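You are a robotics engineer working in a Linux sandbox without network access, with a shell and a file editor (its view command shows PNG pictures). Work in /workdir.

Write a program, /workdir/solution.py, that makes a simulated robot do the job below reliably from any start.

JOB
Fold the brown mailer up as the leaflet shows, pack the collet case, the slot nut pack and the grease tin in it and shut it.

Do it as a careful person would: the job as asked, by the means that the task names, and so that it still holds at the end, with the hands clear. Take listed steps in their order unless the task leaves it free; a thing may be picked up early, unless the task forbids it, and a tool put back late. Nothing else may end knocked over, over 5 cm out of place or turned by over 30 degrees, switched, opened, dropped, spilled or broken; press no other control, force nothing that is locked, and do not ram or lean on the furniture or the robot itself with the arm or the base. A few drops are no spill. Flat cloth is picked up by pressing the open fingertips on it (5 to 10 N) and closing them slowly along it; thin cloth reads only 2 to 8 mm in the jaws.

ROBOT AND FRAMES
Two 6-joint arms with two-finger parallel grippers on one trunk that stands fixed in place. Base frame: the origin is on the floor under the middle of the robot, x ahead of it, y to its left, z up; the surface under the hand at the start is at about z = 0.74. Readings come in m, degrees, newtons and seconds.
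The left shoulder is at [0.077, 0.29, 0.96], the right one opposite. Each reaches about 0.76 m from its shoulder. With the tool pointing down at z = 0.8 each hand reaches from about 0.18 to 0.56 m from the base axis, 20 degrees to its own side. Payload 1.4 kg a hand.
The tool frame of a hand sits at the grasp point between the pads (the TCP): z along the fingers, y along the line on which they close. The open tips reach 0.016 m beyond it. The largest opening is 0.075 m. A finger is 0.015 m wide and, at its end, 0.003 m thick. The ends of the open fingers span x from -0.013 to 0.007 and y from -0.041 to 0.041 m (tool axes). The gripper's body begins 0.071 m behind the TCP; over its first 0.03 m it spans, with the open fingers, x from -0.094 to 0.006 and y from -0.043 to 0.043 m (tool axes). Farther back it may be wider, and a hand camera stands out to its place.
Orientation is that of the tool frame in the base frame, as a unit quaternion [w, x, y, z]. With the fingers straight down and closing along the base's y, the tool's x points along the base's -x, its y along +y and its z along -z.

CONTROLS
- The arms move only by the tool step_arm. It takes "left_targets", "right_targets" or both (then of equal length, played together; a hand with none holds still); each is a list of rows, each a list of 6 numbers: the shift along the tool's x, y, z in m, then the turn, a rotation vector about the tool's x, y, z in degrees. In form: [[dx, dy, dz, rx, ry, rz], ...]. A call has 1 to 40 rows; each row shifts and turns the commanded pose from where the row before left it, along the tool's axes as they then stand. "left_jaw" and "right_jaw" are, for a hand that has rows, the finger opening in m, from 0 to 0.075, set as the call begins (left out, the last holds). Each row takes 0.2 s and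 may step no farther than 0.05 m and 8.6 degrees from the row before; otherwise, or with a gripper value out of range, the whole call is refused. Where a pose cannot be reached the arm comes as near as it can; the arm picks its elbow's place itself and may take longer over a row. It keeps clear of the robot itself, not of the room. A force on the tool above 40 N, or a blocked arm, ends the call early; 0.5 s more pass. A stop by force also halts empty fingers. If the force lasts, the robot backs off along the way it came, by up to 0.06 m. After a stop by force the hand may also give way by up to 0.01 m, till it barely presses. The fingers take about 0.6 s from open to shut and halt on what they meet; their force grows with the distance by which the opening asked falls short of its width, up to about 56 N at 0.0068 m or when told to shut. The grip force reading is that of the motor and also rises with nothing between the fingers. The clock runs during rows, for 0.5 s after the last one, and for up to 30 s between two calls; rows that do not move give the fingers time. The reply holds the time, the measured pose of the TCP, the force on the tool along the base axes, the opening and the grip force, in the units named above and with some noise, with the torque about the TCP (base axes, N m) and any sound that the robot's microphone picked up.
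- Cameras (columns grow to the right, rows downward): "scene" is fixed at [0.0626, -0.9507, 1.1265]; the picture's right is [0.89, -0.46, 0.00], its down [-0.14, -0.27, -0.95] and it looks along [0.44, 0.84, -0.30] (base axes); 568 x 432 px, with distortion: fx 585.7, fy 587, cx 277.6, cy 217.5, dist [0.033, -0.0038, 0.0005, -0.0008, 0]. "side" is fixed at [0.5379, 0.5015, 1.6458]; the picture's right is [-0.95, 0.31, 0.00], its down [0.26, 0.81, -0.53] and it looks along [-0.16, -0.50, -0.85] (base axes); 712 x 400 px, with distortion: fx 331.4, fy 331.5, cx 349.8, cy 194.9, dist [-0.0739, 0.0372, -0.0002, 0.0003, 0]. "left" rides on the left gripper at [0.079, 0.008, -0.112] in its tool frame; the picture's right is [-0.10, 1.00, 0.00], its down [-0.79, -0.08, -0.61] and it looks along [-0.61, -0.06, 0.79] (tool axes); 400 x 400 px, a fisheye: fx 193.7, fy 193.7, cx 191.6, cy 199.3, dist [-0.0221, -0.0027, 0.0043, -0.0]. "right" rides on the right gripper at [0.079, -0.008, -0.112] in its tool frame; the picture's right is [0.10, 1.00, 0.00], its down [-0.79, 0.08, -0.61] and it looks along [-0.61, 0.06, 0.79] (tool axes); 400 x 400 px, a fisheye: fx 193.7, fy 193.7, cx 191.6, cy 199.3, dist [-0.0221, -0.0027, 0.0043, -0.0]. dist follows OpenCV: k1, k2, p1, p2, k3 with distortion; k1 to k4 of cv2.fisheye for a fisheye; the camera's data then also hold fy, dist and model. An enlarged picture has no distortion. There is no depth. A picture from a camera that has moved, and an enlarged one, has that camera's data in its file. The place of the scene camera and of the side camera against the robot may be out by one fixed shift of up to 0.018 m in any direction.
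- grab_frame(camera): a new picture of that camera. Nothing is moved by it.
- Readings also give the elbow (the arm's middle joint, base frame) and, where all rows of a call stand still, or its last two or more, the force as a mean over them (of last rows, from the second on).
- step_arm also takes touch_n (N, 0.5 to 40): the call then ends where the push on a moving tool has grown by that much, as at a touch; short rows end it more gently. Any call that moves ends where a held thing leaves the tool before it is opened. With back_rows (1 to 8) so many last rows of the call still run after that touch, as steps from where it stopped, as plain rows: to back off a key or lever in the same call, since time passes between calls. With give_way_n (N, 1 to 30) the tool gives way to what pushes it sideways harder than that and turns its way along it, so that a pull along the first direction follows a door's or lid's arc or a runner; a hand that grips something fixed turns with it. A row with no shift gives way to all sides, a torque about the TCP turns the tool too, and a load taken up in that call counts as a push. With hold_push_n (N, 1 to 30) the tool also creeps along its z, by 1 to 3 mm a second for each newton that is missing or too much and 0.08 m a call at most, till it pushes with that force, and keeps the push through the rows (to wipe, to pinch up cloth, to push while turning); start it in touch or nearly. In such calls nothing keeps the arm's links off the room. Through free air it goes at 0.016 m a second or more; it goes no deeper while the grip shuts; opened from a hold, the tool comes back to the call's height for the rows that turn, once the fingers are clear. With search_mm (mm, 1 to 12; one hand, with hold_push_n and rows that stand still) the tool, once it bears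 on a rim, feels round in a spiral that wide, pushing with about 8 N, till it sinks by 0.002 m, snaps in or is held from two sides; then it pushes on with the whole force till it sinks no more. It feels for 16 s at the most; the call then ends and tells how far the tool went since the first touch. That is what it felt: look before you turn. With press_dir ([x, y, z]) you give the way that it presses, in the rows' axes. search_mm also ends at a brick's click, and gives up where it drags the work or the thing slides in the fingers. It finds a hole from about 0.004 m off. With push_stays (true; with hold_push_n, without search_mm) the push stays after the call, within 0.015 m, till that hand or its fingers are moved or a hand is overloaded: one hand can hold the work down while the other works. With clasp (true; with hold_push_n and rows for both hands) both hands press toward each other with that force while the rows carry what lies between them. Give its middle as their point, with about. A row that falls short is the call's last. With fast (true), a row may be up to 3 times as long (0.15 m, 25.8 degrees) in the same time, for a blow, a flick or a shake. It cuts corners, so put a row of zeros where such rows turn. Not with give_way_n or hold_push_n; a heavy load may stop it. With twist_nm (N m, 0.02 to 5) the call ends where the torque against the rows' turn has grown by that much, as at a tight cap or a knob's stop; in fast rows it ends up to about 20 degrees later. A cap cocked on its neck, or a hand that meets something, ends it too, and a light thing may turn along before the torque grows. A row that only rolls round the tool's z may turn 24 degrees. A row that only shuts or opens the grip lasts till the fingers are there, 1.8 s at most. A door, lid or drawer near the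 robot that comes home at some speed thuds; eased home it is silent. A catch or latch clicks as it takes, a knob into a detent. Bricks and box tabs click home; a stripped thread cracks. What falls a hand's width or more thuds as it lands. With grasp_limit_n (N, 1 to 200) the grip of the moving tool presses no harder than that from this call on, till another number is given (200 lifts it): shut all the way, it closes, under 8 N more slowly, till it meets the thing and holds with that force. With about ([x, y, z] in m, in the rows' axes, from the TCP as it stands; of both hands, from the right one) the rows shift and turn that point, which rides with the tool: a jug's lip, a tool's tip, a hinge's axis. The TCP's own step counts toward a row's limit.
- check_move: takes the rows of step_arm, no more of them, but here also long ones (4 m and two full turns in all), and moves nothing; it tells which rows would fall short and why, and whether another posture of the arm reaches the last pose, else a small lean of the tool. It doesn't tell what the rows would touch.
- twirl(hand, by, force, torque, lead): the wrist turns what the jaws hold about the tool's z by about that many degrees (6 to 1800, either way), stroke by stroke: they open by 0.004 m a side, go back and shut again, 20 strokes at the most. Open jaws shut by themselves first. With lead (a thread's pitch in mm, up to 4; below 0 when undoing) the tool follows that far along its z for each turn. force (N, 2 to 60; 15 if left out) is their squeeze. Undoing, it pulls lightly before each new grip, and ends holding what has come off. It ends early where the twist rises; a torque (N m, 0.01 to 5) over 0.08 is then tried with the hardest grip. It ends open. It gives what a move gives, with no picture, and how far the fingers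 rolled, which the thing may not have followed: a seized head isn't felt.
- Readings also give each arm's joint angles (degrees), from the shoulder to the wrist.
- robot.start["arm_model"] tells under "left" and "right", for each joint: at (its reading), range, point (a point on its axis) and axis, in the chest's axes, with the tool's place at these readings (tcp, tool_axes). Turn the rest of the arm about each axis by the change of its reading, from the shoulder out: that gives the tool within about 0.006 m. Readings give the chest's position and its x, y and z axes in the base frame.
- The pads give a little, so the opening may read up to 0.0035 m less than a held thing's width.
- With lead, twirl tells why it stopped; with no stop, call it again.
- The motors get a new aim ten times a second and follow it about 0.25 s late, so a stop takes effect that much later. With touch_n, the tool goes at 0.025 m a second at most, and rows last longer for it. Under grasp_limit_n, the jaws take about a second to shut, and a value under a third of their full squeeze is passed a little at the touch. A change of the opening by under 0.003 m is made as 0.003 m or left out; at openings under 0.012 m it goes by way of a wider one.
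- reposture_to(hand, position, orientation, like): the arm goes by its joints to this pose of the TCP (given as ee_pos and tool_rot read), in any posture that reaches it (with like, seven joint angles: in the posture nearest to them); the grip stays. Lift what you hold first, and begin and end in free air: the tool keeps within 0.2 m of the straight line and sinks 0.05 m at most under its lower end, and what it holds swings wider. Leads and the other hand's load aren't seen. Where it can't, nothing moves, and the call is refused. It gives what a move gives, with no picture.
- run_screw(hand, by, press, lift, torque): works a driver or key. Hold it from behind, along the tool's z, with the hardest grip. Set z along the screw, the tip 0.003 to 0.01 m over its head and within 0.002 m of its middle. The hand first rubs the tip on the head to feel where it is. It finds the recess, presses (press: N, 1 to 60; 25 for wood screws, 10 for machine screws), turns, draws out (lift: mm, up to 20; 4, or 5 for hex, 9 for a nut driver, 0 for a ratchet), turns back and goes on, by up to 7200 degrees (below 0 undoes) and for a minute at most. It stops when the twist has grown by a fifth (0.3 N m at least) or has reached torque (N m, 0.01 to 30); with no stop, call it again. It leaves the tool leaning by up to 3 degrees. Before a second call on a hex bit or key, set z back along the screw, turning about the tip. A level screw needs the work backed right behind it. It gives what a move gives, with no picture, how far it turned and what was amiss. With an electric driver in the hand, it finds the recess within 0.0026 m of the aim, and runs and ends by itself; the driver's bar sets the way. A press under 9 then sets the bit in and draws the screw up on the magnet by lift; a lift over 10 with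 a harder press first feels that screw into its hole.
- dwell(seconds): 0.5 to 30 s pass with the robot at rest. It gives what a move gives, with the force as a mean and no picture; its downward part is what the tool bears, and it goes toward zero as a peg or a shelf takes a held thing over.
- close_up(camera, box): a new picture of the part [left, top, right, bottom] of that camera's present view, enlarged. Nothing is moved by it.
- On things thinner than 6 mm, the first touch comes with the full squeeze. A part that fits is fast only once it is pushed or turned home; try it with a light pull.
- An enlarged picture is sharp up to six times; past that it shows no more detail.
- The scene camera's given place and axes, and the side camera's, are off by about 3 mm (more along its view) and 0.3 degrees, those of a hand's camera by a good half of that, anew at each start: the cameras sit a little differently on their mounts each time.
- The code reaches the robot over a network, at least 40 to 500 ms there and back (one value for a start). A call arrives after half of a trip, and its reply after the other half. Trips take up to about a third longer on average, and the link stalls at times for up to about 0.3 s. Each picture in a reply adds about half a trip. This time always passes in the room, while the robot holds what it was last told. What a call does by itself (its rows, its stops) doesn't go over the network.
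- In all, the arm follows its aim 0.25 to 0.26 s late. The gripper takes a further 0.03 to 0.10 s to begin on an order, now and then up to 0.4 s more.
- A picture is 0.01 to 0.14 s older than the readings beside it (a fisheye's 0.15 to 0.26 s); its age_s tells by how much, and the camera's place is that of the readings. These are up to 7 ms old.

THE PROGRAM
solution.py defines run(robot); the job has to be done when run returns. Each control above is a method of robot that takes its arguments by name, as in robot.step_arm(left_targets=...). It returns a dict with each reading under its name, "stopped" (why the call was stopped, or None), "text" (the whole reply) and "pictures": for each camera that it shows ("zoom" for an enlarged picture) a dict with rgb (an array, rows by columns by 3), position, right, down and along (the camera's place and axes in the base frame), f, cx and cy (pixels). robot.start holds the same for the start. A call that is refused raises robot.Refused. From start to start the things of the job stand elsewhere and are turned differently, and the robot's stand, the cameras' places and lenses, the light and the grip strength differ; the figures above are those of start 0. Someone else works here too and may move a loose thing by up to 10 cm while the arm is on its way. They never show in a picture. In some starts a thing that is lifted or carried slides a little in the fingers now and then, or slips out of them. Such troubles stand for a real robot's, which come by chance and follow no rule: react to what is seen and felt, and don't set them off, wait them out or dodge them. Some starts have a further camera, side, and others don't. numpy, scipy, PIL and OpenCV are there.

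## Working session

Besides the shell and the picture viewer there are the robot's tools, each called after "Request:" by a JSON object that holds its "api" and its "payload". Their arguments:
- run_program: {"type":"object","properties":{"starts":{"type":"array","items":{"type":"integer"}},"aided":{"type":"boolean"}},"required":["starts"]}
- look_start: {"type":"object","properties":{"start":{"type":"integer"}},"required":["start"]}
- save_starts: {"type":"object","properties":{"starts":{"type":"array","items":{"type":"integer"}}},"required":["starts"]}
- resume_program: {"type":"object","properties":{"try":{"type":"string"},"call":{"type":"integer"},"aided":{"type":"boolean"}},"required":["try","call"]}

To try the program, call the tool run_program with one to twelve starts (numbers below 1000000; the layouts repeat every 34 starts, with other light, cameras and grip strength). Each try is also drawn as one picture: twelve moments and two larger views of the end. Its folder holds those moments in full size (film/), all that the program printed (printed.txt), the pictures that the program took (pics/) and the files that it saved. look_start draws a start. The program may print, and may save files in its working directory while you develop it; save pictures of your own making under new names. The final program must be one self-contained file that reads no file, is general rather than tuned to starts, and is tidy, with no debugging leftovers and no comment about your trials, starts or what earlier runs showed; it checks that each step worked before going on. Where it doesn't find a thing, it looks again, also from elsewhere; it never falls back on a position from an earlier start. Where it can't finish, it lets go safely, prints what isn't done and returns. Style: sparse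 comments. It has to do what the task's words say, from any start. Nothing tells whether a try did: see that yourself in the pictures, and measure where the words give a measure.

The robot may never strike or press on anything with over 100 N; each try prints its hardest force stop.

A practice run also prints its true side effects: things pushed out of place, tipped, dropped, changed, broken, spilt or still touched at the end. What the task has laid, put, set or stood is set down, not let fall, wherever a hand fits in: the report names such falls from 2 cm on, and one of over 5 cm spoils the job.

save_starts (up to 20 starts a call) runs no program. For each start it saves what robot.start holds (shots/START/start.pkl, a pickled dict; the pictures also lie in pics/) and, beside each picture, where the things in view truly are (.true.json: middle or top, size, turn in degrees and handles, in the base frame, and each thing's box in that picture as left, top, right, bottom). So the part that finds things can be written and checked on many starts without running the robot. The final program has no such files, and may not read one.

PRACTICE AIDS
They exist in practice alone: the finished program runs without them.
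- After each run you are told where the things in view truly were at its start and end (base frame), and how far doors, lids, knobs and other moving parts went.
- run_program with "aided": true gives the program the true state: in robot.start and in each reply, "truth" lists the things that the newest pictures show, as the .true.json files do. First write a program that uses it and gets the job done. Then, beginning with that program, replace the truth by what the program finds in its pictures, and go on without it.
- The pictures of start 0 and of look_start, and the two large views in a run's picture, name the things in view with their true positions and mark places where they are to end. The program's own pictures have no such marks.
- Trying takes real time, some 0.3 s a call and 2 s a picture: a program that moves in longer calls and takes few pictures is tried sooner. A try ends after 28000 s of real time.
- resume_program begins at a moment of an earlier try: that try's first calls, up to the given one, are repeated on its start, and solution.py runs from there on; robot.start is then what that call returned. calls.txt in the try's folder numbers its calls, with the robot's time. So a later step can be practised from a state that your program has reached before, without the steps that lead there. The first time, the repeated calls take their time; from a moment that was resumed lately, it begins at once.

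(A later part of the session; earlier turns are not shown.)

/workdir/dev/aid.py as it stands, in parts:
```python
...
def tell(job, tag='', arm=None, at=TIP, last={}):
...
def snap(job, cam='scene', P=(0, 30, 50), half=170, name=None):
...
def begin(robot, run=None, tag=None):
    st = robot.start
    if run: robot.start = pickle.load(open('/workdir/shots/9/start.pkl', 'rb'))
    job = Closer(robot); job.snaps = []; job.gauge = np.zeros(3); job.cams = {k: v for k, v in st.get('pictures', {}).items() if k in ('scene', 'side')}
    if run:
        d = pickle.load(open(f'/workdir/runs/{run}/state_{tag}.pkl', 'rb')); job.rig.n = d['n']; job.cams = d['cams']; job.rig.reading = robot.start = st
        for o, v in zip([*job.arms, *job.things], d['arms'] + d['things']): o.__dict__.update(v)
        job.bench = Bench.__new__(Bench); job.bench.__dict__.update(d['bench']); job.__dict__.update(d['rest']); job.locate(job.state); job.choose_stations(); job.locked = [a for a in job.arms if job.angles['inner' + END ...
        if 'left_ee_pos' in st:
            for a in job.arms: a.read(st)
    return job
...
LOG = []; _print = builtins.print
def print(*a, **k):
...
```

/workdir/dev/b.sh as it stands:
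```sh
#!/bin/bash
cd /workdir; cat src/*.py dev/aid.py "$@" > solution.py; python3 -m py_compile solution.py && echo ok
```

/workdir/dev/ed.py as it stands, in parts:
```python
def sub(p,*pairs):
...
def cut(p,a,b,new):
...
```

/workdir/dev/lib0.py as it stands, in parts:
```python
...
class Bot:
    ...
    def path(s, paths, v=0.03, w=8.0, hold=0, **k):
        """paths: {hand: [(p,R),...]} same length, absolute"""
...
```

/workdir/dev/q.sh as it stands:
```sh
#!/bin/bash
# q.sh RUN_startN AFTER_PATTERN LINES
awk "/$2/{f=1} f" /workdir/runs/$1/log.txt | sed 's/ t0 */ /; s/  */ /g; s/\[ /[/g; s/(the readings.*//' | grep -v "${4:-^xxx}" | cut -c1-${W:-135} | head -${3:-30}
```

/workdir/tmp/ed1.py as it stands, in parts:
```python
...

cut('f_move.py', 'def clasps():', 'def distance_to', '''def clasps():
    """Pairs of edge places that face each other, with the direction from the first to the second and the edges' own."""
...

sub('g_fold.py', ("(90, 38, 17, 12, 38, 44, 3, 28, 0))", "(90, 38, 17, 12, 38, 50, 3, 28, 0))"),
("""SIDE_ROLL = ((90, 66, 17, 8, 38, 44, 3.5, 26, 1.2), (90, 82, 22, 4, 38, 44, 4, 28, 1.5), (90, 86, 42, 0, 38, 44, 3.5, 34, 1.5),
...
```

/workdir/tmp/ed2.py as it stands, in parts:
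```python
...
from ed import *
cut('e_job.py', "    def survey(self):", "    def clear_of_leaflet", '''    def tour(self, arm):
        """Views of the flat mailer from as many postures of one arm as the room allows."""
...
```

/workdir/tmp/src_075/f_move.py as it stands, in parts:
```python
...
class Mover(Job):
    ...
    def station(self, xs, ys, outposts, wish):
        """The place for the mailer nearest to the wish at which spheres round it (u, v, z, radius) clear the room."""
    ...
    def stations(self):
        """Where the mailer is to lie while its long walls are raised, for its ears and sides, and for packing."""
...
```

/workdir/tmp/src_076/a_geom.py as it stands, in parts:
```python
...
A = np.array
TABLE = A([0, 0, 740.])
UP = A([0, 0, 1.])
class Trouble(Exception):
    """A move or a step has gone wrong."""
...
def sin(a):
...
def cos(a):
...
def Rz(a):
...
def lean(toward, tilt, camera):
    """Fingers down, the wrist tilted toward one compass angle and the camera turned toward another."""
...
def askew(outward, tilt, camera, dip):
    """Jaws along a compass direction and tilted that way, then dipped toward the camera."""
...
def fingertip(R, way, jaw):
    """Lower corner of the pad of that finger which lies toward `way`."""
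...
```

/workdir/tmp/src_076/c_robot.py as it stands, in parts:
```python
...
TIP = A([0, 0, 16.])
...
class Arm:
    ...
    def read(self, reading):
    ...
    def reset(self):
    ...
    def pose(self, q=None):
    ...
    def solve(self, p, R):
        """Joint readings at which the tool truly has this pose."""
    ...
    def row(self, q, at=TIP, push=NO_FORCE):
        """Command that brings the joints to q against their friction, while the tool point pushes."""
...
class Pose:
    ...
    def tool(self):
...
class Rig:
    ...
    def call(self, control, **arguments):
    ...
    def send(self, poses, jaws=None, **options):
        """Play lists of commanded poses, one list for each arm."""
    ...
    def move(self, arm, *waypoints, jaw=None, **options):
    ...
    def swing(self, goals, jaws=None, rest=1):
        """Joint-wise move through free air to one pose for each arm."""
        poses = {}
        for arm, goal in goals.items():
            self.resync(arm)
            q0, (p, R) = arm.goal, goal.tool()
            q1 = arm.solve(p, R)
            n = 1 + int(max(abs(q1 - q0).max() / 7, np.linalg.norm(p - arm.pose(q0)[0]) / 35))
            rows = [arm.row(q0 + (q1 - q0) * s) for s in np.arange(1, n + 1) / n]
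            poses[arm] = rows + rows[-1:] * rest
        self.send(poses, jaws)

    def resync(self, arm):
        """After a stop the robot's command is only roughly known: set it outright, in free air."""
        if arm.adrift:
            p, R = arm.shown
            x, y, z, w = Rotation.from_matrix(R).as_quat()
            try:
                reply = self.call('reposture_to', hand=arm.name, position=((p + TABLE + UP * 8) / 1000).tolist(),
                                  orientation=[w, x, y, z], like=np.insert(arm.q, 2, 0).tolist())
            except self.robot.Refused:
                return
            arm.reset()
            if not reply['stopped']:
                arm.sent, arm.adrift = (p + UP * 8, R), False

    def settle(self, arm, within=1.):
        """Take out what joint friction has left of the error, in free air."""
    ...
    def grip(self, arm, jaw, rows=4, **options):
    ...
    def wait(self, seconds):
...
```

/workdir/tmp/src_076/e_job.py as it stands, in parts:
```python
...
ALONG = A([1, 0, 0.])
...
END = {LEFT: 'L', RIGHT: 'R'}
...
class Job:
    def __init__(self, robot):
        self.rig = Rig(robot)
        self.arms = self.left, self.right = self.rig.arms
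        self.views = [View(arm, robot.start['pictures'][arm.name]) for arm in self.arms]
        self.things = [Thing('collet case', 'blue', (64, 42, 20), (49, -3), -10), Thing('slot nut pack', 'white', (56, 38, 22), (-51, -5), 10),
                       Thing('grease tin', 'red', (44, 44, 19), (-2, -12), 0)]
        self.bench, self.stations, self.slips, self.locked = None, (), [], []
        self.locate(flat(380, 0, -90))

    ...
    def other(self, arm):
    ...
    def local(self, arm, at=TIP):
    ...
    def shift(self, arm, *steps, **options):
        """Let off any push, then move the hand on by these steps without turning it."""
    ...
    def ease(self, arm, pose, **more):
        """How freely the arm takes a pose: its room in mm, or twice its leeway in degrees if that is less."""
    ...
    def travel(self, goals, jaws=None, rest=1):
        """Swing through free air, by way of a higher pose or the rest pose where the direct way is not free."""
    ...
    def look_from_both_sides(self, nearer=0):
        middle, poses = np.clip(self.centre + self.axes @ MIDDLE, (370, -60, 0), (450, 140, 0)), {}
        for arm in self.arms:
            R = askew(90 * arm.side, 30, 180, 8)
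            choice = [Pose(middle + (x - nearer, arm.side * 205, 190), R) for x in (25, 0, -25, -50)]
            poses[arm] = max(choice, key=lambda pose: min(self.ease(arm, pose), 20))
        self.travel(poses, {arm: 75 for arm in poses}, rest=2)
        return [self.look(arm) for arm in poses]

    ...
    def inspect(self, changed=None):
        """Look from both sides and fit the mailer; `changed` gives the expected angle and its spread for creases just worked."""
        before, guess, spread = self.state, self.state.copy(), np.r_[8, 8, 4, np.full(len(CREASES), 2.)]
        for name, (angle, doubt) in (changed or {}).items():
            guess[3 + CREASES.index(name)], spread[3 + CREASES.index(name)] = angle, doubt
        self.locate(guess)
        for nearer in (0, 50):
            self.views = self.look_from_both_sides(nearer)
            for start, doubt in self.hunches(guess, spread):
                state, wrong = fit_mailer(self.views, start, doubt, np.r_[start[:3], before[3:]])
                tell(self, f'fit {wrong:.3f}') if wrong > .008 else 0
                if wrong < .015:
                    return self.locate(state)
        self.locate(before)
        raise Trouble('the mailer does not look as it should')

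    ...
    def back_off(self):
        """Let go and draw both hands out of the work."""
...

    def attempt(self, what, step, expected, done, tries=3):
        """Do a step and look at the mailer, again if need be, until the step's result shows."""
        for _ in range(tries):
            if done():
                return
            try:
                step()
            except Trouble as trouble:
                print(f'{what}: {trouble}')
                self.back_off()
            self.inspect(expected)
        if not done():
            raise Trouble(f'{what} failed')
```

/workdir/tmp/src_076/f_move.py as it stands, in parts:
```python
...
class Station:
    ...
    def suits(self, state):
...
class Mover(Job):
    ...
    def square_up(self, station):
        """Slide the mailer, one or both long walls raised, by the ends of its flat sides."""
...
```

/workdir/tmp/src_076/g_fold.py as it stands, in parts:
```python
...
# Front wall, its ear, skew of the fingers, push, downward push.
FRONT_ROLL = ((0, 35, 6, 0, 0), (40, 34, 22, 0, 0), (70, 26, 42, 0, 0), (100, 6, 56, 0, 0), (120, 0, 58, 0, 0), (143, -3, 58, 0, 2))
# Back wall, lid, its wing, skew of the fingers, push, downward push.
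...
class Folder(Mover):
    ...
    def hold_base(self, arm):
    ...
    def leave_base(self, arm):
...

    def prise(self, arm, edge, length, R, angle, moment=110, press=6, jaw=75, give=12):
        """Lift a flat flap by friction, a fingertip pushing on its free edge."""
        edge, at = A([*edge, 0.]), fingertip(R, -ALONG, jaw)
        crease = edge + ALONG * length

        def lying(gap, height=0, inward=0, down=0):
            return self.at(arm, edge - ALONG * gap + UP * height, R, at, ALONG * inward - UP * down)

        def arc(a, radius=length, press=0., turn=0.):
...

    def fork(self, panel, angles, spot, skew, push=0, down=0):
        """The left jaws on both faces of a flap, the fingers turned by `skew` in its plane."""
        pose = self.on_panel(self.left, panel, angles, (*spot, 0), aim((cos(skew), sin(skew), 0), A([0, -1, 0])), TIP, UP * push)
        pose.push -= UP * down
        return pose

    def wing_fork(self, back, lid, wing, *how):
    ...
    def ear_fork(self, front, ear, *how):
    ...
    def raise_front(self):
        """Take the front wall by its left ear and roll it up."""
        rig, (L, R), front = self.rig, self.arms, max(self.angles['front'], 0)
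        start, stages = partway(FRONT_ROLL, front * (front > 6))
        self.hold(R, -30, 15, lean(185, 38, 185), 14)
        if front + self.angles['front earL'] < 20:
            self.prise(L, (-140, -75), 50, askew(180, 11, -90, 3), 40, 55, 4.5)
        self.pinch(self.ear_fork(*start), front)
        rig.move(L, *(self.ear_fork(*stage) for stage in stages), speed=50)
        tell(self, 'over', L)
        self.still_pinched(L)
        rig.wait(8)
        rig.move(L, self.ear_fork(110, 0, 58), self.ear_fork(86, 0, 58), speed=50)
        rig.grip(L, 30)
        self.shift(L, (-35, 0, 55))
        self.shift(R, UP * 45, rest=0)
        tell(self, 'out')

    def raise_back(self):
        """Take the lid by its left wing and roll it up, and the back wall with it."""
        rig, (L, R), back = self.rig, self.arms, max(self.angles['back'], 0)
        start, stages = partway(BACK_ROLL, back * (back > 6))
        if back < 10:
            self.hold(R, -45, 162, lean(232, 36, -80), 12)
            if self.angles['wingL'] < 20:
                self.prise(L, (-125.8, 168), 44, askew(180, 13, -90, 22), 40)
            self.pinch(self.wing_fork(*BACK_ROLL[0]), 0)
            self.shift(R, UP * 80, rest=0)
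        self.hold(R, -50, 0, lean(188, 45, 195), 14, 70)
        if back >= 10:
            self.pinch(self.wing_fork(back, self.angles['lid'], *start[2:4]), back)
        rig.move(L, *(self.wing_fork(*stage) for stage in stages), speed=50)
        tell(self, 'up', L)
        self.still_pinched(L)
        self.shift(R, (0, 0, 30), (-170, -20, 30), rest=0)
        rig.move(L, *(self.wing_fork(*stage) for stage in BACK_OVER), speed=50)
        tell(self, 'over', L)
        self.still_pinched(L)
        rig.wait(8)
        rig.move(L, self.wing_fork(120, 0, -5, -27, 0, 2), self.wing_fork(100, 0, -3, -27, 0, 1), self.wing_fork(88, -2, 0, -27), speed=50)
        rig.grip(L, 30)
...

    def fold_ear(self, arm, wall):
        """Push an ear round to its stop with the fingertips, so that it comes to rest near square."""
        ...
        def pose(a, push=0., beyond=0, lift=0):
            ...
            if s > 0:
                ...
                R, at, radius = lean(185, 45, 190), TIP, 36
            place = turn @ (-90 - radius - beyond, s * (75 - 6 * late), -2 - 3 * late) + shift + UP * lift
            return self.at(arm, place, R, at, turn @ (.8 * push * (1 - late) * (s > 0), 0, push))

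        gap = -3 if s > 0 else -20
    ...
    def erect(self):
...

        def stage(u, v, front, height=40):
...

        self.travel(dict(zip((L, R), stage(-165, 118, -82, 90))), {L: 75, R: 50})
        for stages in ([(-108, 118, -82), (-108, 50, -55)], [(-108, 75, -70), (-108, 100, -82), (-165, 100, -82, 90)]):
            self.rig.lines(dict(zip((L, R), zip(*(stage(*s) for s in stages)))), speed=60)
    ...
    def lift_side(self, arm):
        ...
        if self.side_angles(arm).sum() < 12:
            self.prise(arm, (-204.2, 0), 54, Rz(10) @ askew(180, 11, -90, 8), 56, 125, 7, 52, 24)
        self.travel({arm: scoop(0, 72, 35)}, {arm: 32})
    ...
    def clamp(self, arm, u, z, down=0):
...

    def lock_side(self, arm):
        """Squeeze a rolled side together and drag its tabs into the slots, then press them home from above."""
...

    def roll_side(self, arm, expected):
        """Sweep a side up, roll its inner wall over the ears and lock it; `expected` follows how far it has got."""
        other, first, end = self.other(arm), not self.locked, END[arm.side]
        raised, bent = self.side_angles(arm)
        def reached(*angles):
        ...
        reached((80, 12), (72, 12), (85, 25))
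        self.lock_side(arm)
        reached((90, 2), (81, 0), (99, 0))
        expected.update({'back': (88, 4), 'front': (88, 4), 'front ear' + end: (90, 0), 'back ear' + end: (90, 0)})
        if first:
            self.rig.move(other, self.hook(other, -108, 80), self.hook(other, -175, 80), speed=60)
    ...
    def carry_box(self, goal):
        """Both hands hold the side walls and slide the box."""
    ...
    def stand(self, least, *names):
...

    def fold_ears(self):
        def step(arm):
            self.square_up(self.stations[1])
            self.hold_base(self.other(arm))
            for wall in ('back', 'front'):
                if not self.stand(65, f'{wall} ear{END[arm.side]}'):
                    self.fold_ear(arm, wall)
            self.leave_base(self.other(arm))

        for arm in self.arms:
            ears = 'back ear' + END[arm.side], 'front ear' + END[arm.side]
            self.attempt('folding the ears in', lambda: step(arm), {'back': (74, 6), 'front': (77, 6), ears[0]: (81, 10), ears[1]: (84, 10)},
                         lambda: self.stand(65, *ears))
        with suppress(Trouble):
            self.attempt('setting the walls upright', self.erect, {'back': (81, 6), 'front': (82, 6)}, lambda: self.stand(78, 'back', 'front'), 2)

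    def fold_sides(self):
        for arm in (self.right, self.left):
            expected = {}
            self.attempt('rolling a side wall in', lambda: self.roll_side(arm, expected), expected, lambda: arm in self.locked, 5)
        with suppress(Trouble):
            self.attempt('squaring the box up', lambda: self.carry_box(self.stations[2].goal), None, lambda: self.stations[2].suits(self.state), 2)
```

```bash
cd /workdir; python3 - <<'E'
import re,glob
for f in sorted(glob.glob('runs/07[456]_start*/log.txt')):
    L=open(f).read().split('\n'); st={}
    for i,l in enumerate(L):
        if ' slid ' in l:
            n=re.match(r'\[(\d+)',l)[1]; cl=sum(x.count('click') for x in L[i-3:i] if 'heard' in x)
            print(f[5:16], 'front',st.get('front'),'back',st.get('back'),'fe',st.get('feR'),st.get('feL'),'clicks',cl, re.sub(r' +',' ',l.split('|')[0]), ' '.join(l.split(' t')[-1].split()[1:]) if 0 else ' '.join(re.findall(r'(?:top|inner|front)\w*=\d+',l)))
        if 'seen' not in l and ' shut at' not in l: st.update(dict(re.findall(r'(\w+)=(-?\d+)',l)))
E
```

```text
074_start1/ front 83 back 89 fe 90 85 clicks 0 [206] slid 7.7 at [-89 -6 19] F [ 0 1 -9] w9.4  topR=74 innerR=106
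074_start8/ front 79 back -0 fe -2 58 clicks 0 [258] slid 0.0 at [-63 8 17] F [0 0 0] w1.9  
075_start23 front 83 back 88 fe 90 84 clicks 2 [253] slid 2.9 at [-93 -9 3] F [ 0 0 -9] w9.2  front=88 topR=80 innerR=100
075_start23 front 88 back 88 fe 90 90 clicks 2 [320] slid 1.4 at [-91 -11 3] F [-1 -1 -7] w9.6  topL=83 innerL=97
075_start34 front 84 back 88 fe 90 83 clicks 2 [240] slid 2.5 at [-93 -10 3] F [ 0 2 -13] w9.7  front=88 topR=81 innerR=99
075_start34 front 88 back 88 fe 90 90 clicks 0 [280] slid 52.6 at [-88 3 20] F [ 0 4 -22] w8.4  topL=72 innerL=108
075_start35 front 84 back 89 fe 90 84 clicks 0 [204] slid 2.0 at [-93 -7 3] F [ 0 0 -10] w9.5  topR=80 innerR=101
075_start35 front 88 back 89 fe 90 90 clicks 2 [251] slid 1.9 at [-89 -10 3] F [-1 -2 -7] w9.5  topL=84 innerL=96
075_start45 front 84 back 89 fe 90 83 clicks 2 [247] slid 5.2 at [-91 -6 3] F [-2 -1 -9] w9.5  front=88 topR=82 innerR=99
075_start45 front 88 back 89 fe 90 83 clicks 0 [286] slid 5.3 at [-90 -1 8] F [-1 -2 -8] w3.0  front=92
075_start45 front 90 back 87 fe 90 90 clicks 2 [364] slid 2.0 at [-89 -5 5] F [-2 -1 -7] w9.7  topL=84 innerL=97
075_start49 front 84 back 87 fe 90 85 clicks 0 [206] slid 5.0 at [-93 -13 2] F [ 0 1 -11] w9.3  topR=72 innerR=108
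075_start49 front 88 back 88 fe 90 86 clicks 0 [320] slid 4.0 at [-92 -4 7] F [-1 -2 -7] w3.0  front=92
075_start54 front 83 back 90 fe 90 85 clicks 2 [199] slid 7.8 at [-85 -1 15] F [ 0 1 -12] w9.3  front=88 topR=80 innerR=100
075_start54 front 88 back 90 fe 90 90 clicks 2 [241] slid 1.6 at [-90 -12 4] F [-1 -1 -9] w9.6  front=89 topL=83 innerL=98
075_start8/ front 83 back 89 fe 90 89 clicks 0 [274] slid 3.2 at [-93 -7 6] F [ 0 1 -12] w10.6  topR=73 innerR=106
075_start8/ front 87 back 88 fe 90 72 clicks 0 [324] slid 0.1 at [-100 -11 3] F [-1 0 -9] w2.2  
075_start8/ front 87 back 89 fe 90 72 clicks 0 [389] slid 0.0 at [-101 -15 3] F [ 2 2 -12] w1.9  
076_start36 front 82 back 88 fe 90 86 clicks 0 [210] slid 6.6 at [-90 -3 15] F [ -1 0 -10] w9.4  topR=70 innerR=110
076_start37 front 83 back 89 fe 90 84 clicks 2 [293] slid 2.6 at [-93 -8 4] F [ 0 0 -9] w9.6  front=88 topR=80 innerR=100
076_start37 front 88 back 88 fe 90 90 clicks 2 [334] slid 1.8 at [-91 -7 4] F [-2 -2 -6] w9.6  topL=84 innerL=96
076_start37 front 89 back 89 fe 90 90 clicks 0 [363] slid 0.7 at [-90 -13 4] F [-1 -2 -6] w10.2  topL=86 innerL=94
076_start37 front 89 back 89 fe 90 90 clicks 0 [402] slid 2.5 at [-91 -11 4] F [-1 -1 -6] w9.6  
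076_start37 front 89 back 89 fe 90 90 clicks 0 [439] slid 2.0 at [-91 -7 5] F [-1 -2 -4] w9.6  innerL=93
076_start37 front 89 back 89 fe 90 90 clicks 0 [469] slid 0.6 at [-90 -13 4] F [-1 -1 -6] w10.2  
076_start40 front 82 back 87 fe 90 86 clicks 0 [257] slid 7.1 at [-92 -4 8] F [-1 -1 -8] w9.2  topR=72 innerR=108
076_start40 front 88 back 88 fe 90 90 clicks 0 [308] slid 1.4 at [-88 -3 6] F [-2 -2 -4] w9.7  topL=78 innerL=102
076_start41 front 83 back 91 fe 90 85 clicks 0 [266] slid 5.8 at [-93 -4 5] F [-1 -1 -7] w9.2  topR=72 innerR=108
076_start44 front 82 back 90 fe 90 84 clicks 2 [252] slid 8.3 at [-92 -3 10] F [ -1 1 -11] w9.3  front=87 topR=82 innerR=98
076_start44 front 87 back 90 fe 90 90 clicks 2 [295] slid 1.6 at [-89 -11 4] F [-3 -2 -4] w9.6  front=88 topL=83 innerL=98
076_start46 front 83 back 89 fe 90 85 clicks 2 [238] slid 1.8 at [-94 -10 3] F [ 0 0 -10] w9.6  front=88 topR=80 innerR=100
076_start46 front 88 back 89 fe 90 90 clicks 2 [282] slid 4.7 at [-89 -10 4] F [-1 -1 -8] w9.6  front=89 topL=84 innerL=97
076_start56 front 84 back 86 fe 90 86 clicks 2 [274] slid 6.1 at [-91 -3 8] F [-1 -1 -7] w9.4  front=87 topR=81 innerR=99
076_start73 front 82 back 91 fe 90 86 clicks 2 [243] slid 2.6 at [-93 -9 4] F [-1 -1 -6] w9.6  front=88 topR=81 innerR=99
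076_start73 front 88 back 91 fe 90 90 clicks 2 [287] slid 3.4 at [-89 -4 7] F [-3 -2 -6] w9.6  topL=82 innerL=98
076_start79 front 84 back 89 fe 90 85 clicks 2 [258] slid 3.4 at [-92 -7 5] F [-1 -2 -5] w9.3  front=88 topR=82 innerR=99
076_start79 front 88 back 89 fe 90 90 clicks 0 [302] slid 6.0 at [-88 -5 6] F [ 0 1 -12] w10.5  topL=69
076_start79 front 88 back 89 fe 90 90 clicks 2 [328] slid 2.3 at [-91 -7 5] F [-2 -2 -4] w9.6  topL=81 innerL=99
```

```bash
cd /workdir; W=150 dev/q.sh 076_start56 'saved b' 28 'span'; echo; W=150 dev/q.sh 076_start73 'saved b' 16 span
```

```text
== saved b at call 179 t=352
[186] drag [[-204, 0], [204, 0]] (3, 3) [398.4 78.6 -89.5] -> [380. 114.1 -90. ] | 385,110 y-91.9 wingL=12 outerL=0
[189] seen [380.5 115.6 -91.5] err [-4.5 5.6 0.5] 
[194] hold -24 3 11 at [-28 0 -1] F [-1 0 -10] w0.0 | 385,110 y-91.9 wingR=1
[197] ear at [-63 26 14] F [0 3 0] w0.0 | 385,110 y-91.9 back=54 beL=119
[199] out | 385,110 y-91.9 back=60 beL=70
[203] ear at [-63 -34 15] F [0 -2 1] w0.0 | 385,110 y-91.9 front=77 feL=146
[205] out | 385,110 y-91.9 feL=86
[210] seen [380.7 115.9 -91.5] err [-4.3 5.9 0.4] feL=86/82
[214] hold -24 3 11 at [-24 1 -2] F [1 1 -12] w0.0 | 385,110 y-91.9 
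[217] ear at [-63 33 22] F [1 1 -1] w0.0 | 385,110 y-91.9 back=71 beR=137
[219] out | 385,110 y-91.9 back=69 beR=82
[222] ear at [-63 -33 16] F [1 0 -1] w0.0 | 385,110 y-91.9 feR=144
[224] out | 385,110 y-91.9 feR=85
[229] seen [381. 116.3 -91.4] err [-4. 6.3 0.5] feL=86/81
[231] erect | 387,110 y-90.0 front=84 back=89
[232] erect | 387,110 y-90.0 front=82 back=79
[236] seen [382.4 116.2 -89.4] err [-4.6 6.2 0.5] 
== saved e at call 236 t=516
[241] hold -24 3 11 at [-25 0 -2] F [2 1 -14] w0.0 | 387,110 y-90.0 
[245] prised 24 r51/54 at [-197 -1 21] F [6 0 0] w52.6 | 387,110 y-89.8 outerR=4 topR=9 innerR=8
[246] prised 54 r50/54 at [-180 -2 41] F [3 0 0] w52.2 | 387,110 y-89.8 outerR=9 topR=29 innerR=14
[247] let go | 387,110 y-89.8 outerR=0 topR=10 innerR=1
[254] under at [-192 -4 3] F [1 0 -1] w32.0 | 387,110 y-89.8 
[255] scooped | 387,110 y-89.9 outerR=20
[262] (90, 38, 17, 12, 38, 50, 3, 28, 0) at [-63 -4 82] F [1 1 -2] w49.7 | 387,110 y-89.6 back=78 feR=92 beR=92 outerR=91 topR=39 innerR=15
[266] hooked at [-99 20 113] F [0 -1 0] w74.9 | 387,111 y-89.4 back=86 lid=2 wingL=14 feR=90 beR=90 topR=41 innerR=13
[270] (90, 88, 58, 0, 36, 56, 3, 42, 1) at [-63 -2 22] F [1 1 -1] w55.8 | 386,110 y-88.8 front=84 topR=89 innerR=57

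== saved b at call 144 t=286
[150] drag [[-204, 0], [204, 0]] (3, 3) [384. 17.7 -89.6] -> [368. 20. -90.] | 372,18 y-91.0 lid=0 wingL=2
[153] seen [367.3 21.4 -90.2] err [-4.7 3.4 1. ] 
[158] hold -24 3 11 at [-26 1 -1] F [0 1 -12] w0.0 | 372,18 y-91.2 wingR=1
[161] ear at [-64 32 19] F [0 1 -1] w0.0 | 372,18 y-91.0 beL=135
[163] out | 372,18 y-91.2 back=71 beL=80
[167] ear at [-62 -33 16] F [0 -3 1] w0.0 | 372,18 y-91.2 front=78 feL=145
[169] out | 372,18 y-91.2 feL=86
[174] seen [367.9 21.3 -90.3] err [-4.1 3.3 0.9] 
[179] hold -24 3 11 at [-26 0 -1] F [1 0 -11] w0.0 | 372,18 y-91.2 
[182] ear at [-63 26 16] F [2 2 0] w0.0 | 372,18 y-91.2 back=56 beR=124
[184] out | 372,18 y-90.9 back=60 beR=73
[187] ear at [-65 -34 17] F [0 -1 0] w0.0 | 372,18 y-90.9 feR=142
[189] out | 372,18 y-91.0 feR=84
[194] seen [367.8 21.4 -90.2] err [-4.2 3.4 0.7] 
[196] erect | 378,11 y-91.7 front=80 back=62
```

```bash
cd /workdir; grep -h 'heard' runs/07[456]_start*/log.txt | sed 's/.*heard/heard/' | sort | uniq -c; python3 - <<'E'
import sys; sys.path.insert(0,'dev')
from ed import *
sub('c_robot.py', ('''        poses = {}
        for arm, goal in goals.items():
            self.resync(arm)
            q0, (p, R) = arm.goal, goal.tool()
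            q1 = arm.solve(p, R)
            n = 1 + int(max(abs(q1 - q0).max() / 7, np.linalg.norm(p - arm.pose(q0)[0]) / 35))
            rows = [arm.row(q0 + (q1 - q0) * s) for s in np.arange(1, n + 1) / n]
            poses[arm] = rows + rows[-1:] * rest
        self.send(poses, jaws)
''', '''        def rows(arm):
            q0, (p, R) = arm.goal, goals[arm].tool()
            q1 = arm.solve(p, R)
            n = 1 + int(max(abs(q1 - q0).max() / 7, np.linalg.norm(p - arm.pose(q0)[0]) / 35))
            way = [arm.row(q0 + (q1 - q0) * s) for s in np.arange(1, n + 1) / n]
            return way + way[-1:] * rest

        self.send({arm: rows(arm) for arm in goals}, jaws)
        for arm in goals:
            if arm.adrift and np.linalg.norm(arm.force) < 15:
                self.resync(arm)
                self.send({arm: rows(arm)})
'''), ('''        if arm.adrift:
            p, R = arm.shown
            x, y, z, w = Rotation.from_matrix(R).as_quat()
            try:
                reply = self.call('reposture_to', hand=arm.name, position=((p + TABLE + UP * 8) / 1000).tolist(),
                                  orientation=[w, x, y, z], like=np.insert(arm.q, 2, 0).tolist())
            except self.robot.Refused:
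                return
            arm.reset()
''', '''        p, R = arm.shown
        x, y, z, w = Rotation.from_matrix(R).as_quat()
        with suppress(self.robot.Refused):
            reply = self.call('reposture_to', hand=arm.name, position=((p + TABLE + UP * 8) / 1000).tolist(),
                              orientation=[w, x, y, z], like=np.insert(arm.q, 2, 0).tolist())
            arm.reset()
'''))
cut('g_fold.py', '    def prise(', '    def fork(', '''    def prise(self, arm, edge, length, turn, dip, angle, moment=110, press=6, jaw=75, give=12):
        """Lift a flat flap by friction, one pad pushing on its free edge while the other finger just clears the card."""
        edge = A([*edge, 0.])
        crease = edge + ALONG * length

        def lying(gap, height=0, inward=0, down=0):
            return self.at(arm, edge - ALONG * gap + UP * height, R, at, ALONG * inward - UP * down)

        def arc(a, radius=length, press=0., torque=0.):
            out, up = UP * sin(a) - ALONG * cos(a), UP * cos(a) + ALONG * sin(a)
            return self.at(arm, crease + out * radius, R, at, torque * up - press * out)

        def lift(angles):
            self.rig.move(arm, *(arc(a, length, press, moment / length * min(1, a / give)) for a in angles), speed=40)
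            along, _, up = self.local(arm, at) - crease
            tell(self, f'prised {np.degrees(np.arctan2(up, -along)):.0f} r{np.hypot(along, up):.0f}/{length}', arm, at)
            return np.degrees(np.arctan2(up, -along)), np.hypot(along, up)

        for clearance in (9.5, 6, 14):
            R = Rz(turn) @ askew(180, np.degrees(clearance / jaw), -90, dip)
            at = fingertip(R, -ALONG, jaw)
            self.travel({arm: lying(12, 35)}, {arm: jaw})
            self.rig.move(arm, lying(12, 10), rest=0)
            self.rig.move(arm, lying(12), lying(11, 0, 0, 3.5), lying(0, 0, 2, 3.5), lying(0, 0, press + 1, 3), speed=25)
            now, radius = lift((8, 16, 24))
            if radius > length - 13:
                break
            self.rig.move(arm, arc(35, radius), lying(12, 35), speed=50)
        else:
            raise Trouble('the finger slips off the edge')
        now, radius = lift(np.arange(32, angle + 1, 8))
        self.rig.move(arm, arc(now - 3), arc(now - 10, length + 16), arc(now - 10, length + 36), speed=40)
        tell(self, 'let go')
        if now > angle + 9:
            raise Trouble('the finger slips off the edge')

''')
sub('g_fold.py', ("50, askew(180, 11, -90, 3), 40, 55, 4.5)", "50, 0, 3, 40, 55, 4.5)"), ("44, askew(180, 13, -90, 22), 40)", "44, 0, 22, 40)"),
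    ("54, Rz(10) @ askew(180, 11, -90, 8), 56,", "54, 10, 8, 56,"),
    ("(143, -3, 58, 0, 2))", "(145, -3, 58, 0, 3))"),
    ('''        rig.wait(8)
        rig.move(L, self.ear_fork(110''', '''        rig.wait(16)
        rig.move(L, self.ear_fork(110'''),
    ('''        rig.wait(8)
        rig.move(L, self.wing_fork(120''', '''        rig.wait(14)
        rig.move(L, self.wing_fork(120'''),
    ('''            place = turn @ (-90 - radius - beyond, s * (75 - 6 * late), -2 - 3 * late) + shift + UP * lift
            return self.at(arm, place, R, at, turn @ (.8 * push * (1 - late) * (s > 0), 0, push))
''', '''            place = turn @ (-90 - radius - beyond, s * (75 - (4 - 2 * s) * late), -2 - 3 * late) + shift + UP * lift
            return self.at(arm, place, R, at, turn @ (push * A([.8 * (1 - late), -.4 * late, 0]) * (s > 0) + push * UP))
'''),
    ('''        self.travel(dict(zip((L, R), stage(-165, 118, -82, 90))), {L: 75, R: 50})
        for stages in ([(-108, 118, -82), (-108, 50, -55)],''', '''        behind = np.interp(self.angles['back'], (55, 72), (160, 118))
        self.travel(dict(zip((L, R), stage(-165, behind, -82, 90))), {L: 75, R: 50})
        for stages in ([(-108, behind, -82), (-108, 50, -55)],'''))
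cut('g_fold.py', '    def lock_side(', '    def roll_side(', '''    def lock_side(self, arm, clicks):
        """Squeeze a rolled side together, ease the grip and stroke it downward until both tabs click home."""
        rig = self.rig
        rig.move(arm, self.clamp(arm, -80, 18), jaw=34, speed=30, rest=2)
        for height, slack in ((22, 1.), (15, .7), (22, 1.3), (18, 1.), (22, .6)):
            with suppress(Trouble):
                rig.move(arm, self.clamp(arm, -89, height), jaw=2, speed=30, rest=4)
                tell(self, 'shut', arm)
                if 7 < arm.width < 10.5:
                    rig.grip(arm, arm.width + slack, 6)
                    tell(self, f'eased {rig.reading[arm.name + "_gripper_force"]}', arm)
                    rig.move(arm, *(self.clamp(arm, -89, height - sink, push) for sink, push in ((0, 5), (3, 9), (5, 11))), speed=15, rest=2)
            tell(self, f'slid {rig.reading[arm.name + "_gripper_force"]}', arm)
            if rig.clicks >= clicks or arm.width < 7:
                break
            with suppress(Trouble):
                rig.move(arm, self.clamp(arm, -85, 14), jaw=22, speed=30, rest=2)
        with suppress(Trouble):
            rig.move(arm, self.clamp(arm, -89, 14), jaw=70, speed=30, rest=3)
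        rig.move(arm, self.clamp(arm, -89, 75), speed=60)
        if rig.clicks < clicks:
            raise Trouble('the tabs do not go into their slots')

''')
sub('g_fold.py', ('''    def roll_side(self, arm, expected):''', '''    def roll_side(self, arm, clicks, expected):'''),
    ("not self.locked, END", "arm is self.right, END"),
    ('''        self.lock_side(arm)
        reached((90, 2), (81, 0), (99, 0))
        expected.update({'back': (88, 4), 'front': (88, 4), 'front ear' + end: (90, 0), 'back ear' + end: (90, 0)})
''', '''        try:
            self.lock_side(arm, clicks)
        finally:
            if self.rig.clicks >= clicks:
                reached((90, 2), (81, 0), (99, 0))
                expected.update({'back': (88, 4), 'front': (88, 4), 'front ear' + end: (90, 0), 'back ear' + end: (90, 0)})
'''),
    ('''            expected = {}
            self.attempt('rolling a side wall in', lambda: self.roll_side(arm, expected), expected, lambda: arm in self.locked, 5)
''', '''            clicks, expected = self.rig.clicks + 2, {}
            self.attempt('rolling a side wall in', lambda: self.roll_side(arm, clicks, expected), expected, lambda: self.rig.clicks >= clicks, 5)
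'''))
cut('g_fold.py', '    def fold_ears(', '    def fold_sides(', '''    def fold_ears(self):
        def unfolded(arm):
            return [wall for wall in ('back', 'front') if not self.stand(least, f'{wall} ear{END[arm.side]}')]

        def step(arm):
            self.square_up(self.stations[1])
            self.hold_base(self.other(arm))
            for wall in unfolded(arm):
                self.fold_ear(arm, wall)
            self.leave_base(self.other(arm))

        def erect(least):
            with suppress(Trouble):
                self.attempt('setting the walls upright', self.erect, {'back': (81, 6), 'front': (82, 6)}, lambda: self.stand(least, 'back', 'front'), 2)

        for least in (75, 75, 70, 65):
            for arm in self.arms:
                expected = {'back': (74, 6), 'front': (77, 6), **{f'{wall} ear{END[arm.side]}': (82, 10) for wall in unfolded(arm)}}
                erect(66)
                with suppress(Trouble):
                    self.attempt('folding the ears in', lambda: step(arm), expected, lambda: not unfolded(arm), 1)
            erect(79)
            if not any(map(unfolded, self.arms)):
                return
        raise Trouble('the ears do not stay folded in')

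''')
sub('e_job.py', ("self.bench, self.stations, self.slips, self.locked = None, (), [], []", "self.bench, self.stations, self.slips = None, (), []"))
sub('/workdir/dev/aid.py', ("; job.locked = [a for a in job.arms if job.angles['inner' + END[a.side]] > 90]", ""))
E
grep -n 'saved e' runs/076_start{41,36,40}/log.txt; echo "def run(robot): play(robot, 'w', '076_start41', 'e', fresh=False)" > dev/x5.py; dev/b.sh dev/x5.py
```

```text
     27 heard: click, click
runs/076_start41/log.txt:60:== saved e at call 228 t=481
runs/076_start36/log.txt:49:== saved e at call 173 t=404
runs/076_start40/log.txt:49:== saved e at call 177 t=405
ok
```

```bash
cd /workdir; python3 - <<'E'
import sys; sys.path.insert(0,'dev')
from ed import *
cut('e_job.py', '    def attempt(', None, '''    def attempt(self, what, step, expected, done, tries=3, needed=True):
        """Do a step and look at the mailer, again if need be, until the step's result shows."""
        for _ in range(tries):
            if done():
                return
            try:
                step()
            except Trouble as trouble:
                print(f'{what}: {trouble}')
                self.back_off()
            self.inspect(expected)
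        if needed and not done():
            raise Trouble(f'{what} failed')
''')
sub('g_fold.py', ('''            with suppress(Trouble):
                self.attempt('setting the walls upright', self.erect, {'back': (81, 6), 'front': (82, 6)}, lambda: self.stand(least, 'back', 'front'), 2)
''', '''            self.attempt('setting the walls upright', self.erect, {'back': (81, 6), 'front': (82, 6)},
                         lambda: self.stand(least, 'back', 'front'), 2, needed=False)
'''), ('''                with suppress(Trouble):
                    self.attempt('folding the ears in', lambda: step(arm), expected, lambda: not unfolded(arm), 1)
''', '''                self.attempt('folding the ears in', lambda: step(arm), expected, lambda: not unfolded(arm), 1, needed=False)
'''), ('''        with suppress(Trouble):
            self.attempt('squaring the box up', lambda: self.carry_box(self.stations[2].goal), None, lambda: self.stations[2].suits(self.state), 2)
''', '''        station = self.stations[2]
        self.attempt('squaring the box up', lambda: self.carry_box(station.goal), None, lambda: station.suits(self.state), 2, needed=False)
'''))
sub('f_move.py', ('''            with suppress(Trouble):
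                self.attempt('squaring the mailer up', slide, None, lambda: station.suits(self.state), 2)
''', '''            self.attempt('squaring the mailer up', slide, None, lambda: station.suits(self.state), 2, needed=False)
'''))
sub('e_job.py', ('''        for nearer in (0, 50):
            self.views = self.look_from_both_sides(nearer)
''', '''        for nearer in (0, 50, 25):
            try:
                self.views = self.look_from_both_sides(nearer)
            except Trouble as trouble:
                print(f'looking at the mailer: {trouble}')
                self.back_off()
                continue
'''), ("for x in (25, 0, -25, -50)]", "for x in (25, 0, -25, -50, -75, -100)]"))
E
dev/b.sh dev/x5.py
```

```text
ok
```

Request:
{"api": "resume_program", "payload": {"try": "076_start41", "call": 228, "aided": true}}

```text
start 41: the program ran to its end; ended at 769 s after 163 calls; force stops 0; side effects: none; picture: runs/082_start41/film.png
truly, at the start (base frame, m): brown mailer middle [0.259, 0.145, 0.741], turned -93.0 degrees; collet case middle [0.298, -0.142, 0.75], turned 0.0 degrees; brown mailer inside top [0.263, 0.145, 0.743], turned -93.0 degrees; slot nut pack middle [0.473, -0.068, 0.751], turned -118.0 degrees; grease tin middle [0.419, 0.348, 0.749], turned -87.0 degrees; brown mailer right inner wall middle [0.25, -0.034, 0.741], turned to 0.0 degrees (shut 90.0, open 0.0); brown mailer right wall top middle [0.251, -0.005, 0.741], turned to 0.0 degrees (shut 90.0, open 0.0); brown mailer right outer wall middle [0.253, 0.025, 0.741], turned to -0.0 degrees (shut 90.0, open 0.0); brown mailer right back ear middle [0.332, 0.028, 0.741], turned to 0.0 degrees (shut 90.0, open 0.0); brown mailer right front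 ear middle [0.174, 0.036, 0.741], turned to -0.0 degrees (shut 90.0, open 0.0); brown mailer left outer wall middle [0.265, 0.265, 0.741], turned to -0.0 degrees (shut 90.0, open 0.0); brown mailer left wall top middle [0.267, 0.295, 0.741], turned to 0.0 degrees (shut 90.0, open 0.0); brown mailer left back ear middle [0.344, 0.254, 0.741], turned to 0.0 degrees (shut 90.0, open 0.0); brown mailer left inner wall middle [0.269, 0.324, 0.741], turned to 0.0 degrees (shut 90.0, open 0.0); brown mailer right lid wing middle [0.414, 0.036, 0.741], turned to 0.0 degrees (shut 90.0, open 0.0); brown mailer left front ear middle [0.186, 0.263, 0.741], turned to -0.0 degrees (shut 90.0, open 0.0)
truly, at the end (base frame, m): brown mailer middle [0.329, 0.118, 0.741], turned -61.0 degrees; collet case middle [0.242, -0.215, 0.75], turned 69.0 degrees; brown mailer inside top [0.332, 0.12, 0.743], turned -61.0 degrees; slot nut pack middle [0.236, -0.357, 0.751], turned -113.0 degrees; grease tin middle [0.467, 0.458, 0.749], turned -88.0 degrees; brown mailer left lid wing middle [0.337, 0.238, 0.844], turned to 4.7 degrees (shut 90.0, open 0.0); brown mailer right inner wall middle [0.398, -0.008, 0.788], turned to 51.7 degrees (shut 90.0, open 0.0); brown mailer right lid wing middle [0.437, 0.062, 0.844], turned to -1.0 degrees (shut 90.0, open 0.0); brown mailer right wall top middle [0.399, -0.01, 0.76], turned to 31.2 degrees (shut 90.0, open 0.0); brown mailer tuck flap middle [0.381, 0.147, 0.918], turned to 1.0 degrees (shut 90.0, open 0.0); brown mailer right front ear middle [0.343, 0.02, 0.77], turned to 83.5 degrees (shut 90.0, open 0.0); brown mailer lid middle [0.388, 0.151, 0.843], turned to 26.3 degrees (shut 90.0, open 0.0); brown mailer right outer wall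 middle [0.386, 0.014, 0.75], turned to 17.7 degrees (shut 90.0, open 0.0); brown mailer right back ear middle [0.413, 0.053, 0.773], turned to 70.5 degrees (shut 90.0, open 0.0); brown mailer left back ear middle [0.319, 0.22, 0.773], turned to 79.6 degrees (shut 90.0, open 0.0); brown mailer back wall middle [0.384, 0.149, 0.766], turned to 69.5 degrees (shut 90.0, open 0.0)
truly, parts that move: brown mailer right inner wall turns from 90 (shut) to 0 (open) degrees: 0 at the start, -0.3 to 110.6 on the way, 51.7 at the end; brown mailer right wall top turns from 90 (shut) to 0 (open) degrees: 0 at the start, -0.2 to 77.6 on the way, 31.2 at the end; brown mailer right outer wall turns from 90 (shut) to 0 (open) degrees: -0 at the start, -0 to 91 on the way, 17.7 at the end; brown mailer right back ear turns from 90 (shut) to 0 (open) degrees: 0 at the start, -1.2 to 138.9 on the way, 70.5 at the end; brown mailer right front ear turns from 90 (shut) to 0 (open) degrees: -0 at the start, -7.1 to 141.5 on the way, 83.5 at the end; brown mailer left outer wall turns from 90 (shut) to 0 (open) degrees: -0 at the start, -0 to 3.4 on the way, 0.8 at the end; brown mailer left wall top turns from 90 (shut) to 0 (open) degrees: 0 at the start, -0.2 to 1.1 on the way, 0.2 at the end; brown mailer left back ear turns from 90 (shut) to 0 (open) degrees: 0 at the start, -4.3 to 136.6 on the way, 79.6 at the end
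[391] seen [314.9 126.6 -59.3] err [-14.1   8.6   1.9] back=70/84 lid=26/6 feR=84/75 beR=70/78 outerR=18/15 topR=31/59 innerR=52/27
FAILED Trouble('rolling a side wall in failed') [('fold_sides', 1615), ('attempt', 928)]
[391]  | 329,118 y-61.3 t0 back=70 lid=26 beR=70
```

```bash
cd /workdir; W=140 dev/q.sh 082_start41 'hold' 50 'let go\|scooped\|under'
```

```text
[233] hold -24 3 11 at [-25 -2 -1] F [1 0 -11] w0.0 | 393,128 y-87.6 front=82 back=80 feL=84 beL=80 wingL=5 feR=84 beR=82
[237] prised 22 r51/54 at [-198 -1 20] F [6 1 1] w52.7 | 393,128 y-88.0 outerR=4 topR=7 innerR=7
[238] prised 46 r53/54 at [-187 -2 38] F [7 1 -2] w52.4 | 393,128 y-88.0 topR=24 innerR=16
[254] (90, 38, 17, 12, 38, 50, 3, 28, 0) at [-63 0 80] F [2 0 -3] w49.7 | 393,128 y-87.9 back=78 feR=94 beR=93 outerR=91 topR=42 innerR=14
[258] hooked at [-101 15 111] F [1 -1 0] w75.1 | 392,129 y-87.5 back=89 lid=2 wingL=8 feR=90 beR=90 topR=44 innerR=12
[262] (90, 88, 58, 0, 36, 56, 3, 42, 1) at [-65 -1 22] F [-1 1 -1] w55.9 | 391,130 y-86.9 wingL=6 topR=77 innerR=74
[264] shut at [-91 2 18] F [-2 0 1] w8.4 | 393,128 y-87.5 lid=4 wingL=9 topR=74 innerR=107
[265] eased 2.8 at [-91 2 19] F [-1 0 0] w9.7 | 391,128 y-86.3 lid=2 wingL=6
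 [266] stopped: stopped in row 12 (right hand): the held thing left the tool; the commanded pose is now the measured one
[266] slid 2.8 at [-94 -4 6] F [-1 0 -11] w9.5 | 390,124 y-86.6 outerR=90
[268] shut at [-89 1 12] F [-2 -1 0] w8.9 | 390,130 y-86.9 
[269] eased 1.7 at [-89 0 12] F [0 0 0] w9.7 | 389,130 y-86.3 
[270] slid 0.9 at [-94 -8 3] F [1 2 -13] w9.7 | 387,125 y-87.5 back=88 wingL=5
[272] shut at [-93 -1 14] F [-1 0 1] w8.6 | 386,126 y-86.9 t1 topR=72 innerR=108
[273] eased 1.4 at [-93 -1 15] F [-1 -1 1] w9.7 | 386,126 y-86.9 topR=71 innerR=109
[274] slid 1.5 at [-96 -10 3] F [-1 1 -11] w9.7 | 384,122 y-86.9 back=86 topR=72 innerR=108
[276] shut at [-89 -1 12] F [-1 -1 0] w8.6 | 384,130 y-87.3 topR=69 innerR=111
[277] eased 1.0 at [-88 -1 14] F [-1 0 0] w10.0 | 384,130 y-86.9 
[278] slid 0.2 at [-94 -10 3] F [0 1 -12] w9.7 | 381,124 y-86.9 topR=71 innerR=109
[280] shut at [-90 -5 15] F [-1 -1 1] w8.6 | 380,128 y-86.9 topR=70 innerR=110
[281] eased 8.4 at [-92 -4 16] F [-1 -1 1] w9.2 | 381,126 y-87.5 t1 
[282] slid 8.7 at [-95 -9 3] F [0 1 -10] w9.2 | 379,124 y-87.5 topR=71 innerR=109
rolling a side wall in: the tabs do not go into their slots
[296] seen [367. 140.8 -84. ] err [-13. 10.8 1.3] feR=84/74 beR=82/79 innerR=65/78
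[299] hooked at [-98 16 114] F [1 0 0] w75.1 | 374,130 y-81.9 back=84 feR=84 beR=82 outerR=52 topR=41 innerR=65
 [302] stopped: stopped in row 5 (right hand): the held thing left the tool; the commanded pose is now the measured one
[302] slid 4.1 at [-82 7 27] F [-2 -1 -1] w3.0 | 371,138 y-82.0 t1 front=81 back=82 lid=3 wingL=7 feR=89 beR=90 outerR=17
rolling a side wall in: the tabs do not go into their slots
[315] seen [354.3 147.1 -78.5] err [-14.7 11.1 1. ] feR=84/74 beR=82/78 outerR=17/10 topR=31/52 innerR=52/108
[318] hooked at [-97 12 114] F [1 -1 0] w75.1 | 364,135 y-76.7 back=87 lid=1 wingL=5 feR=84 beR=82 topR=31 innerR=52
[321] shut at [-88 1 19] F [-1 -1 0] w2.7 | 360,138 y-78.1 feR=90 beR=89
[321] slid 7.9 at [-88 1 19] F [-1 -1 0] w2.7 | 360,138 y-78.1 
rolling a side wall in: the tabs do not go into their slots
[334] seen [341.8 149. -71.6] err [-16.2 10. 1.8] front=81/84 feR=84/74 beR=82/78 outerR=18/11 topR=31/55 innerR=52/27
[339] hold -24 3 11 at [-26 -2 0] F [0 -1 -9] w0.0 | 358,139 y-72.9 back=80 feR=84 beR=82
[353] (90, 38, 17, 12, 38, 50, 3, 28, 0) at [-65 -14 71] F [0 -1 0] w50.0 | 358,139 y-73.2 
[357] hooked at [-98 12 113] F [1 -2 0] w74.8 | 351,137 y-69.2 back=85
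[361] (90, 88, 58, 0, 36, 56, 3, 42, 1) at [-77 -11 13] F [1 1 -1] w55.9 | 351,136 y-68.0 back=84 outerR=13
[363] shut at [-88 3 20] F [-1 -1 0] w2.7 | 346,144 y-68.9 beR=76 outerR=18
[363] slid 3.6 at [-88 3 20] F [-1 -1 0] w2.7 | 346,144 y-68.9 
rolling a side wall in: the tabs do not go into their slots
[376] seen [327.4 152.9 -62.8] err [-15.6 9.9 1.8] front=81/84 feR=84/74 beR=71/78 outerR=18/12 topR=31/57 innerR=52/28
rolling a side wall in: the left hand is not where it was sent
[391] seen [314.9 126.6 -59.3] err [-14.1 8.6 1.9] back=70/84 lid=26/6 feR=84/75 beR=70/78 outerR=18/15 topR=31/59 innerR=52/27
FAILED Trouble('rolling a side wall in failed') [('fold_sides', 1615), ('attempt', 928)]
[391] | 329,118 y-61.3 back=70 lid=26 beR=70
```

```bash
cd /workdir; cat > dev/x5.py <<'E'
def run(robot):
    job = begin(robot, '076_start41', 'e'); L, R = job.arms; rig = job.rig; arm = L
    for tilt, force, j0, j1 in ((8, 6, 74, 56), (8, 10, 74, 56), (18, 8, 74, 54)):
        def pose(height, push=0): return job.at(arm, (-93, 0, height), lean(180, tilt, 180), TIP, -push * UP)
        print('---', tilt, force, job.ease(arm, pose(52)))
        job.travel({arm: pose(90)}, {arm: j0}); rig.move(arm, pose(62), speed=60); rig.settle(arm); tell(job, 'over', arm)
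        rig.move(arm, pose(54), pose(53, force), speed=25, rest=2); tell(job, 'on', arm); snap(job, 'scene', (-90, 0, 40), 90)
        rig.move(arm, pose(51, force), jaw=j1, rest=4); tell(job, 'drawn', arm); snap(job, 'scene', (-90, 0, 40), 90)
        rig.wait(10); tell(job, 'waited', arm)
        job.shift(arm, UP * 30, speed=40); tell(job, 'off', arm)
    _print(''.join(LOG))
E
dev/b.sh dev/x5.py
```

```text
ok
```

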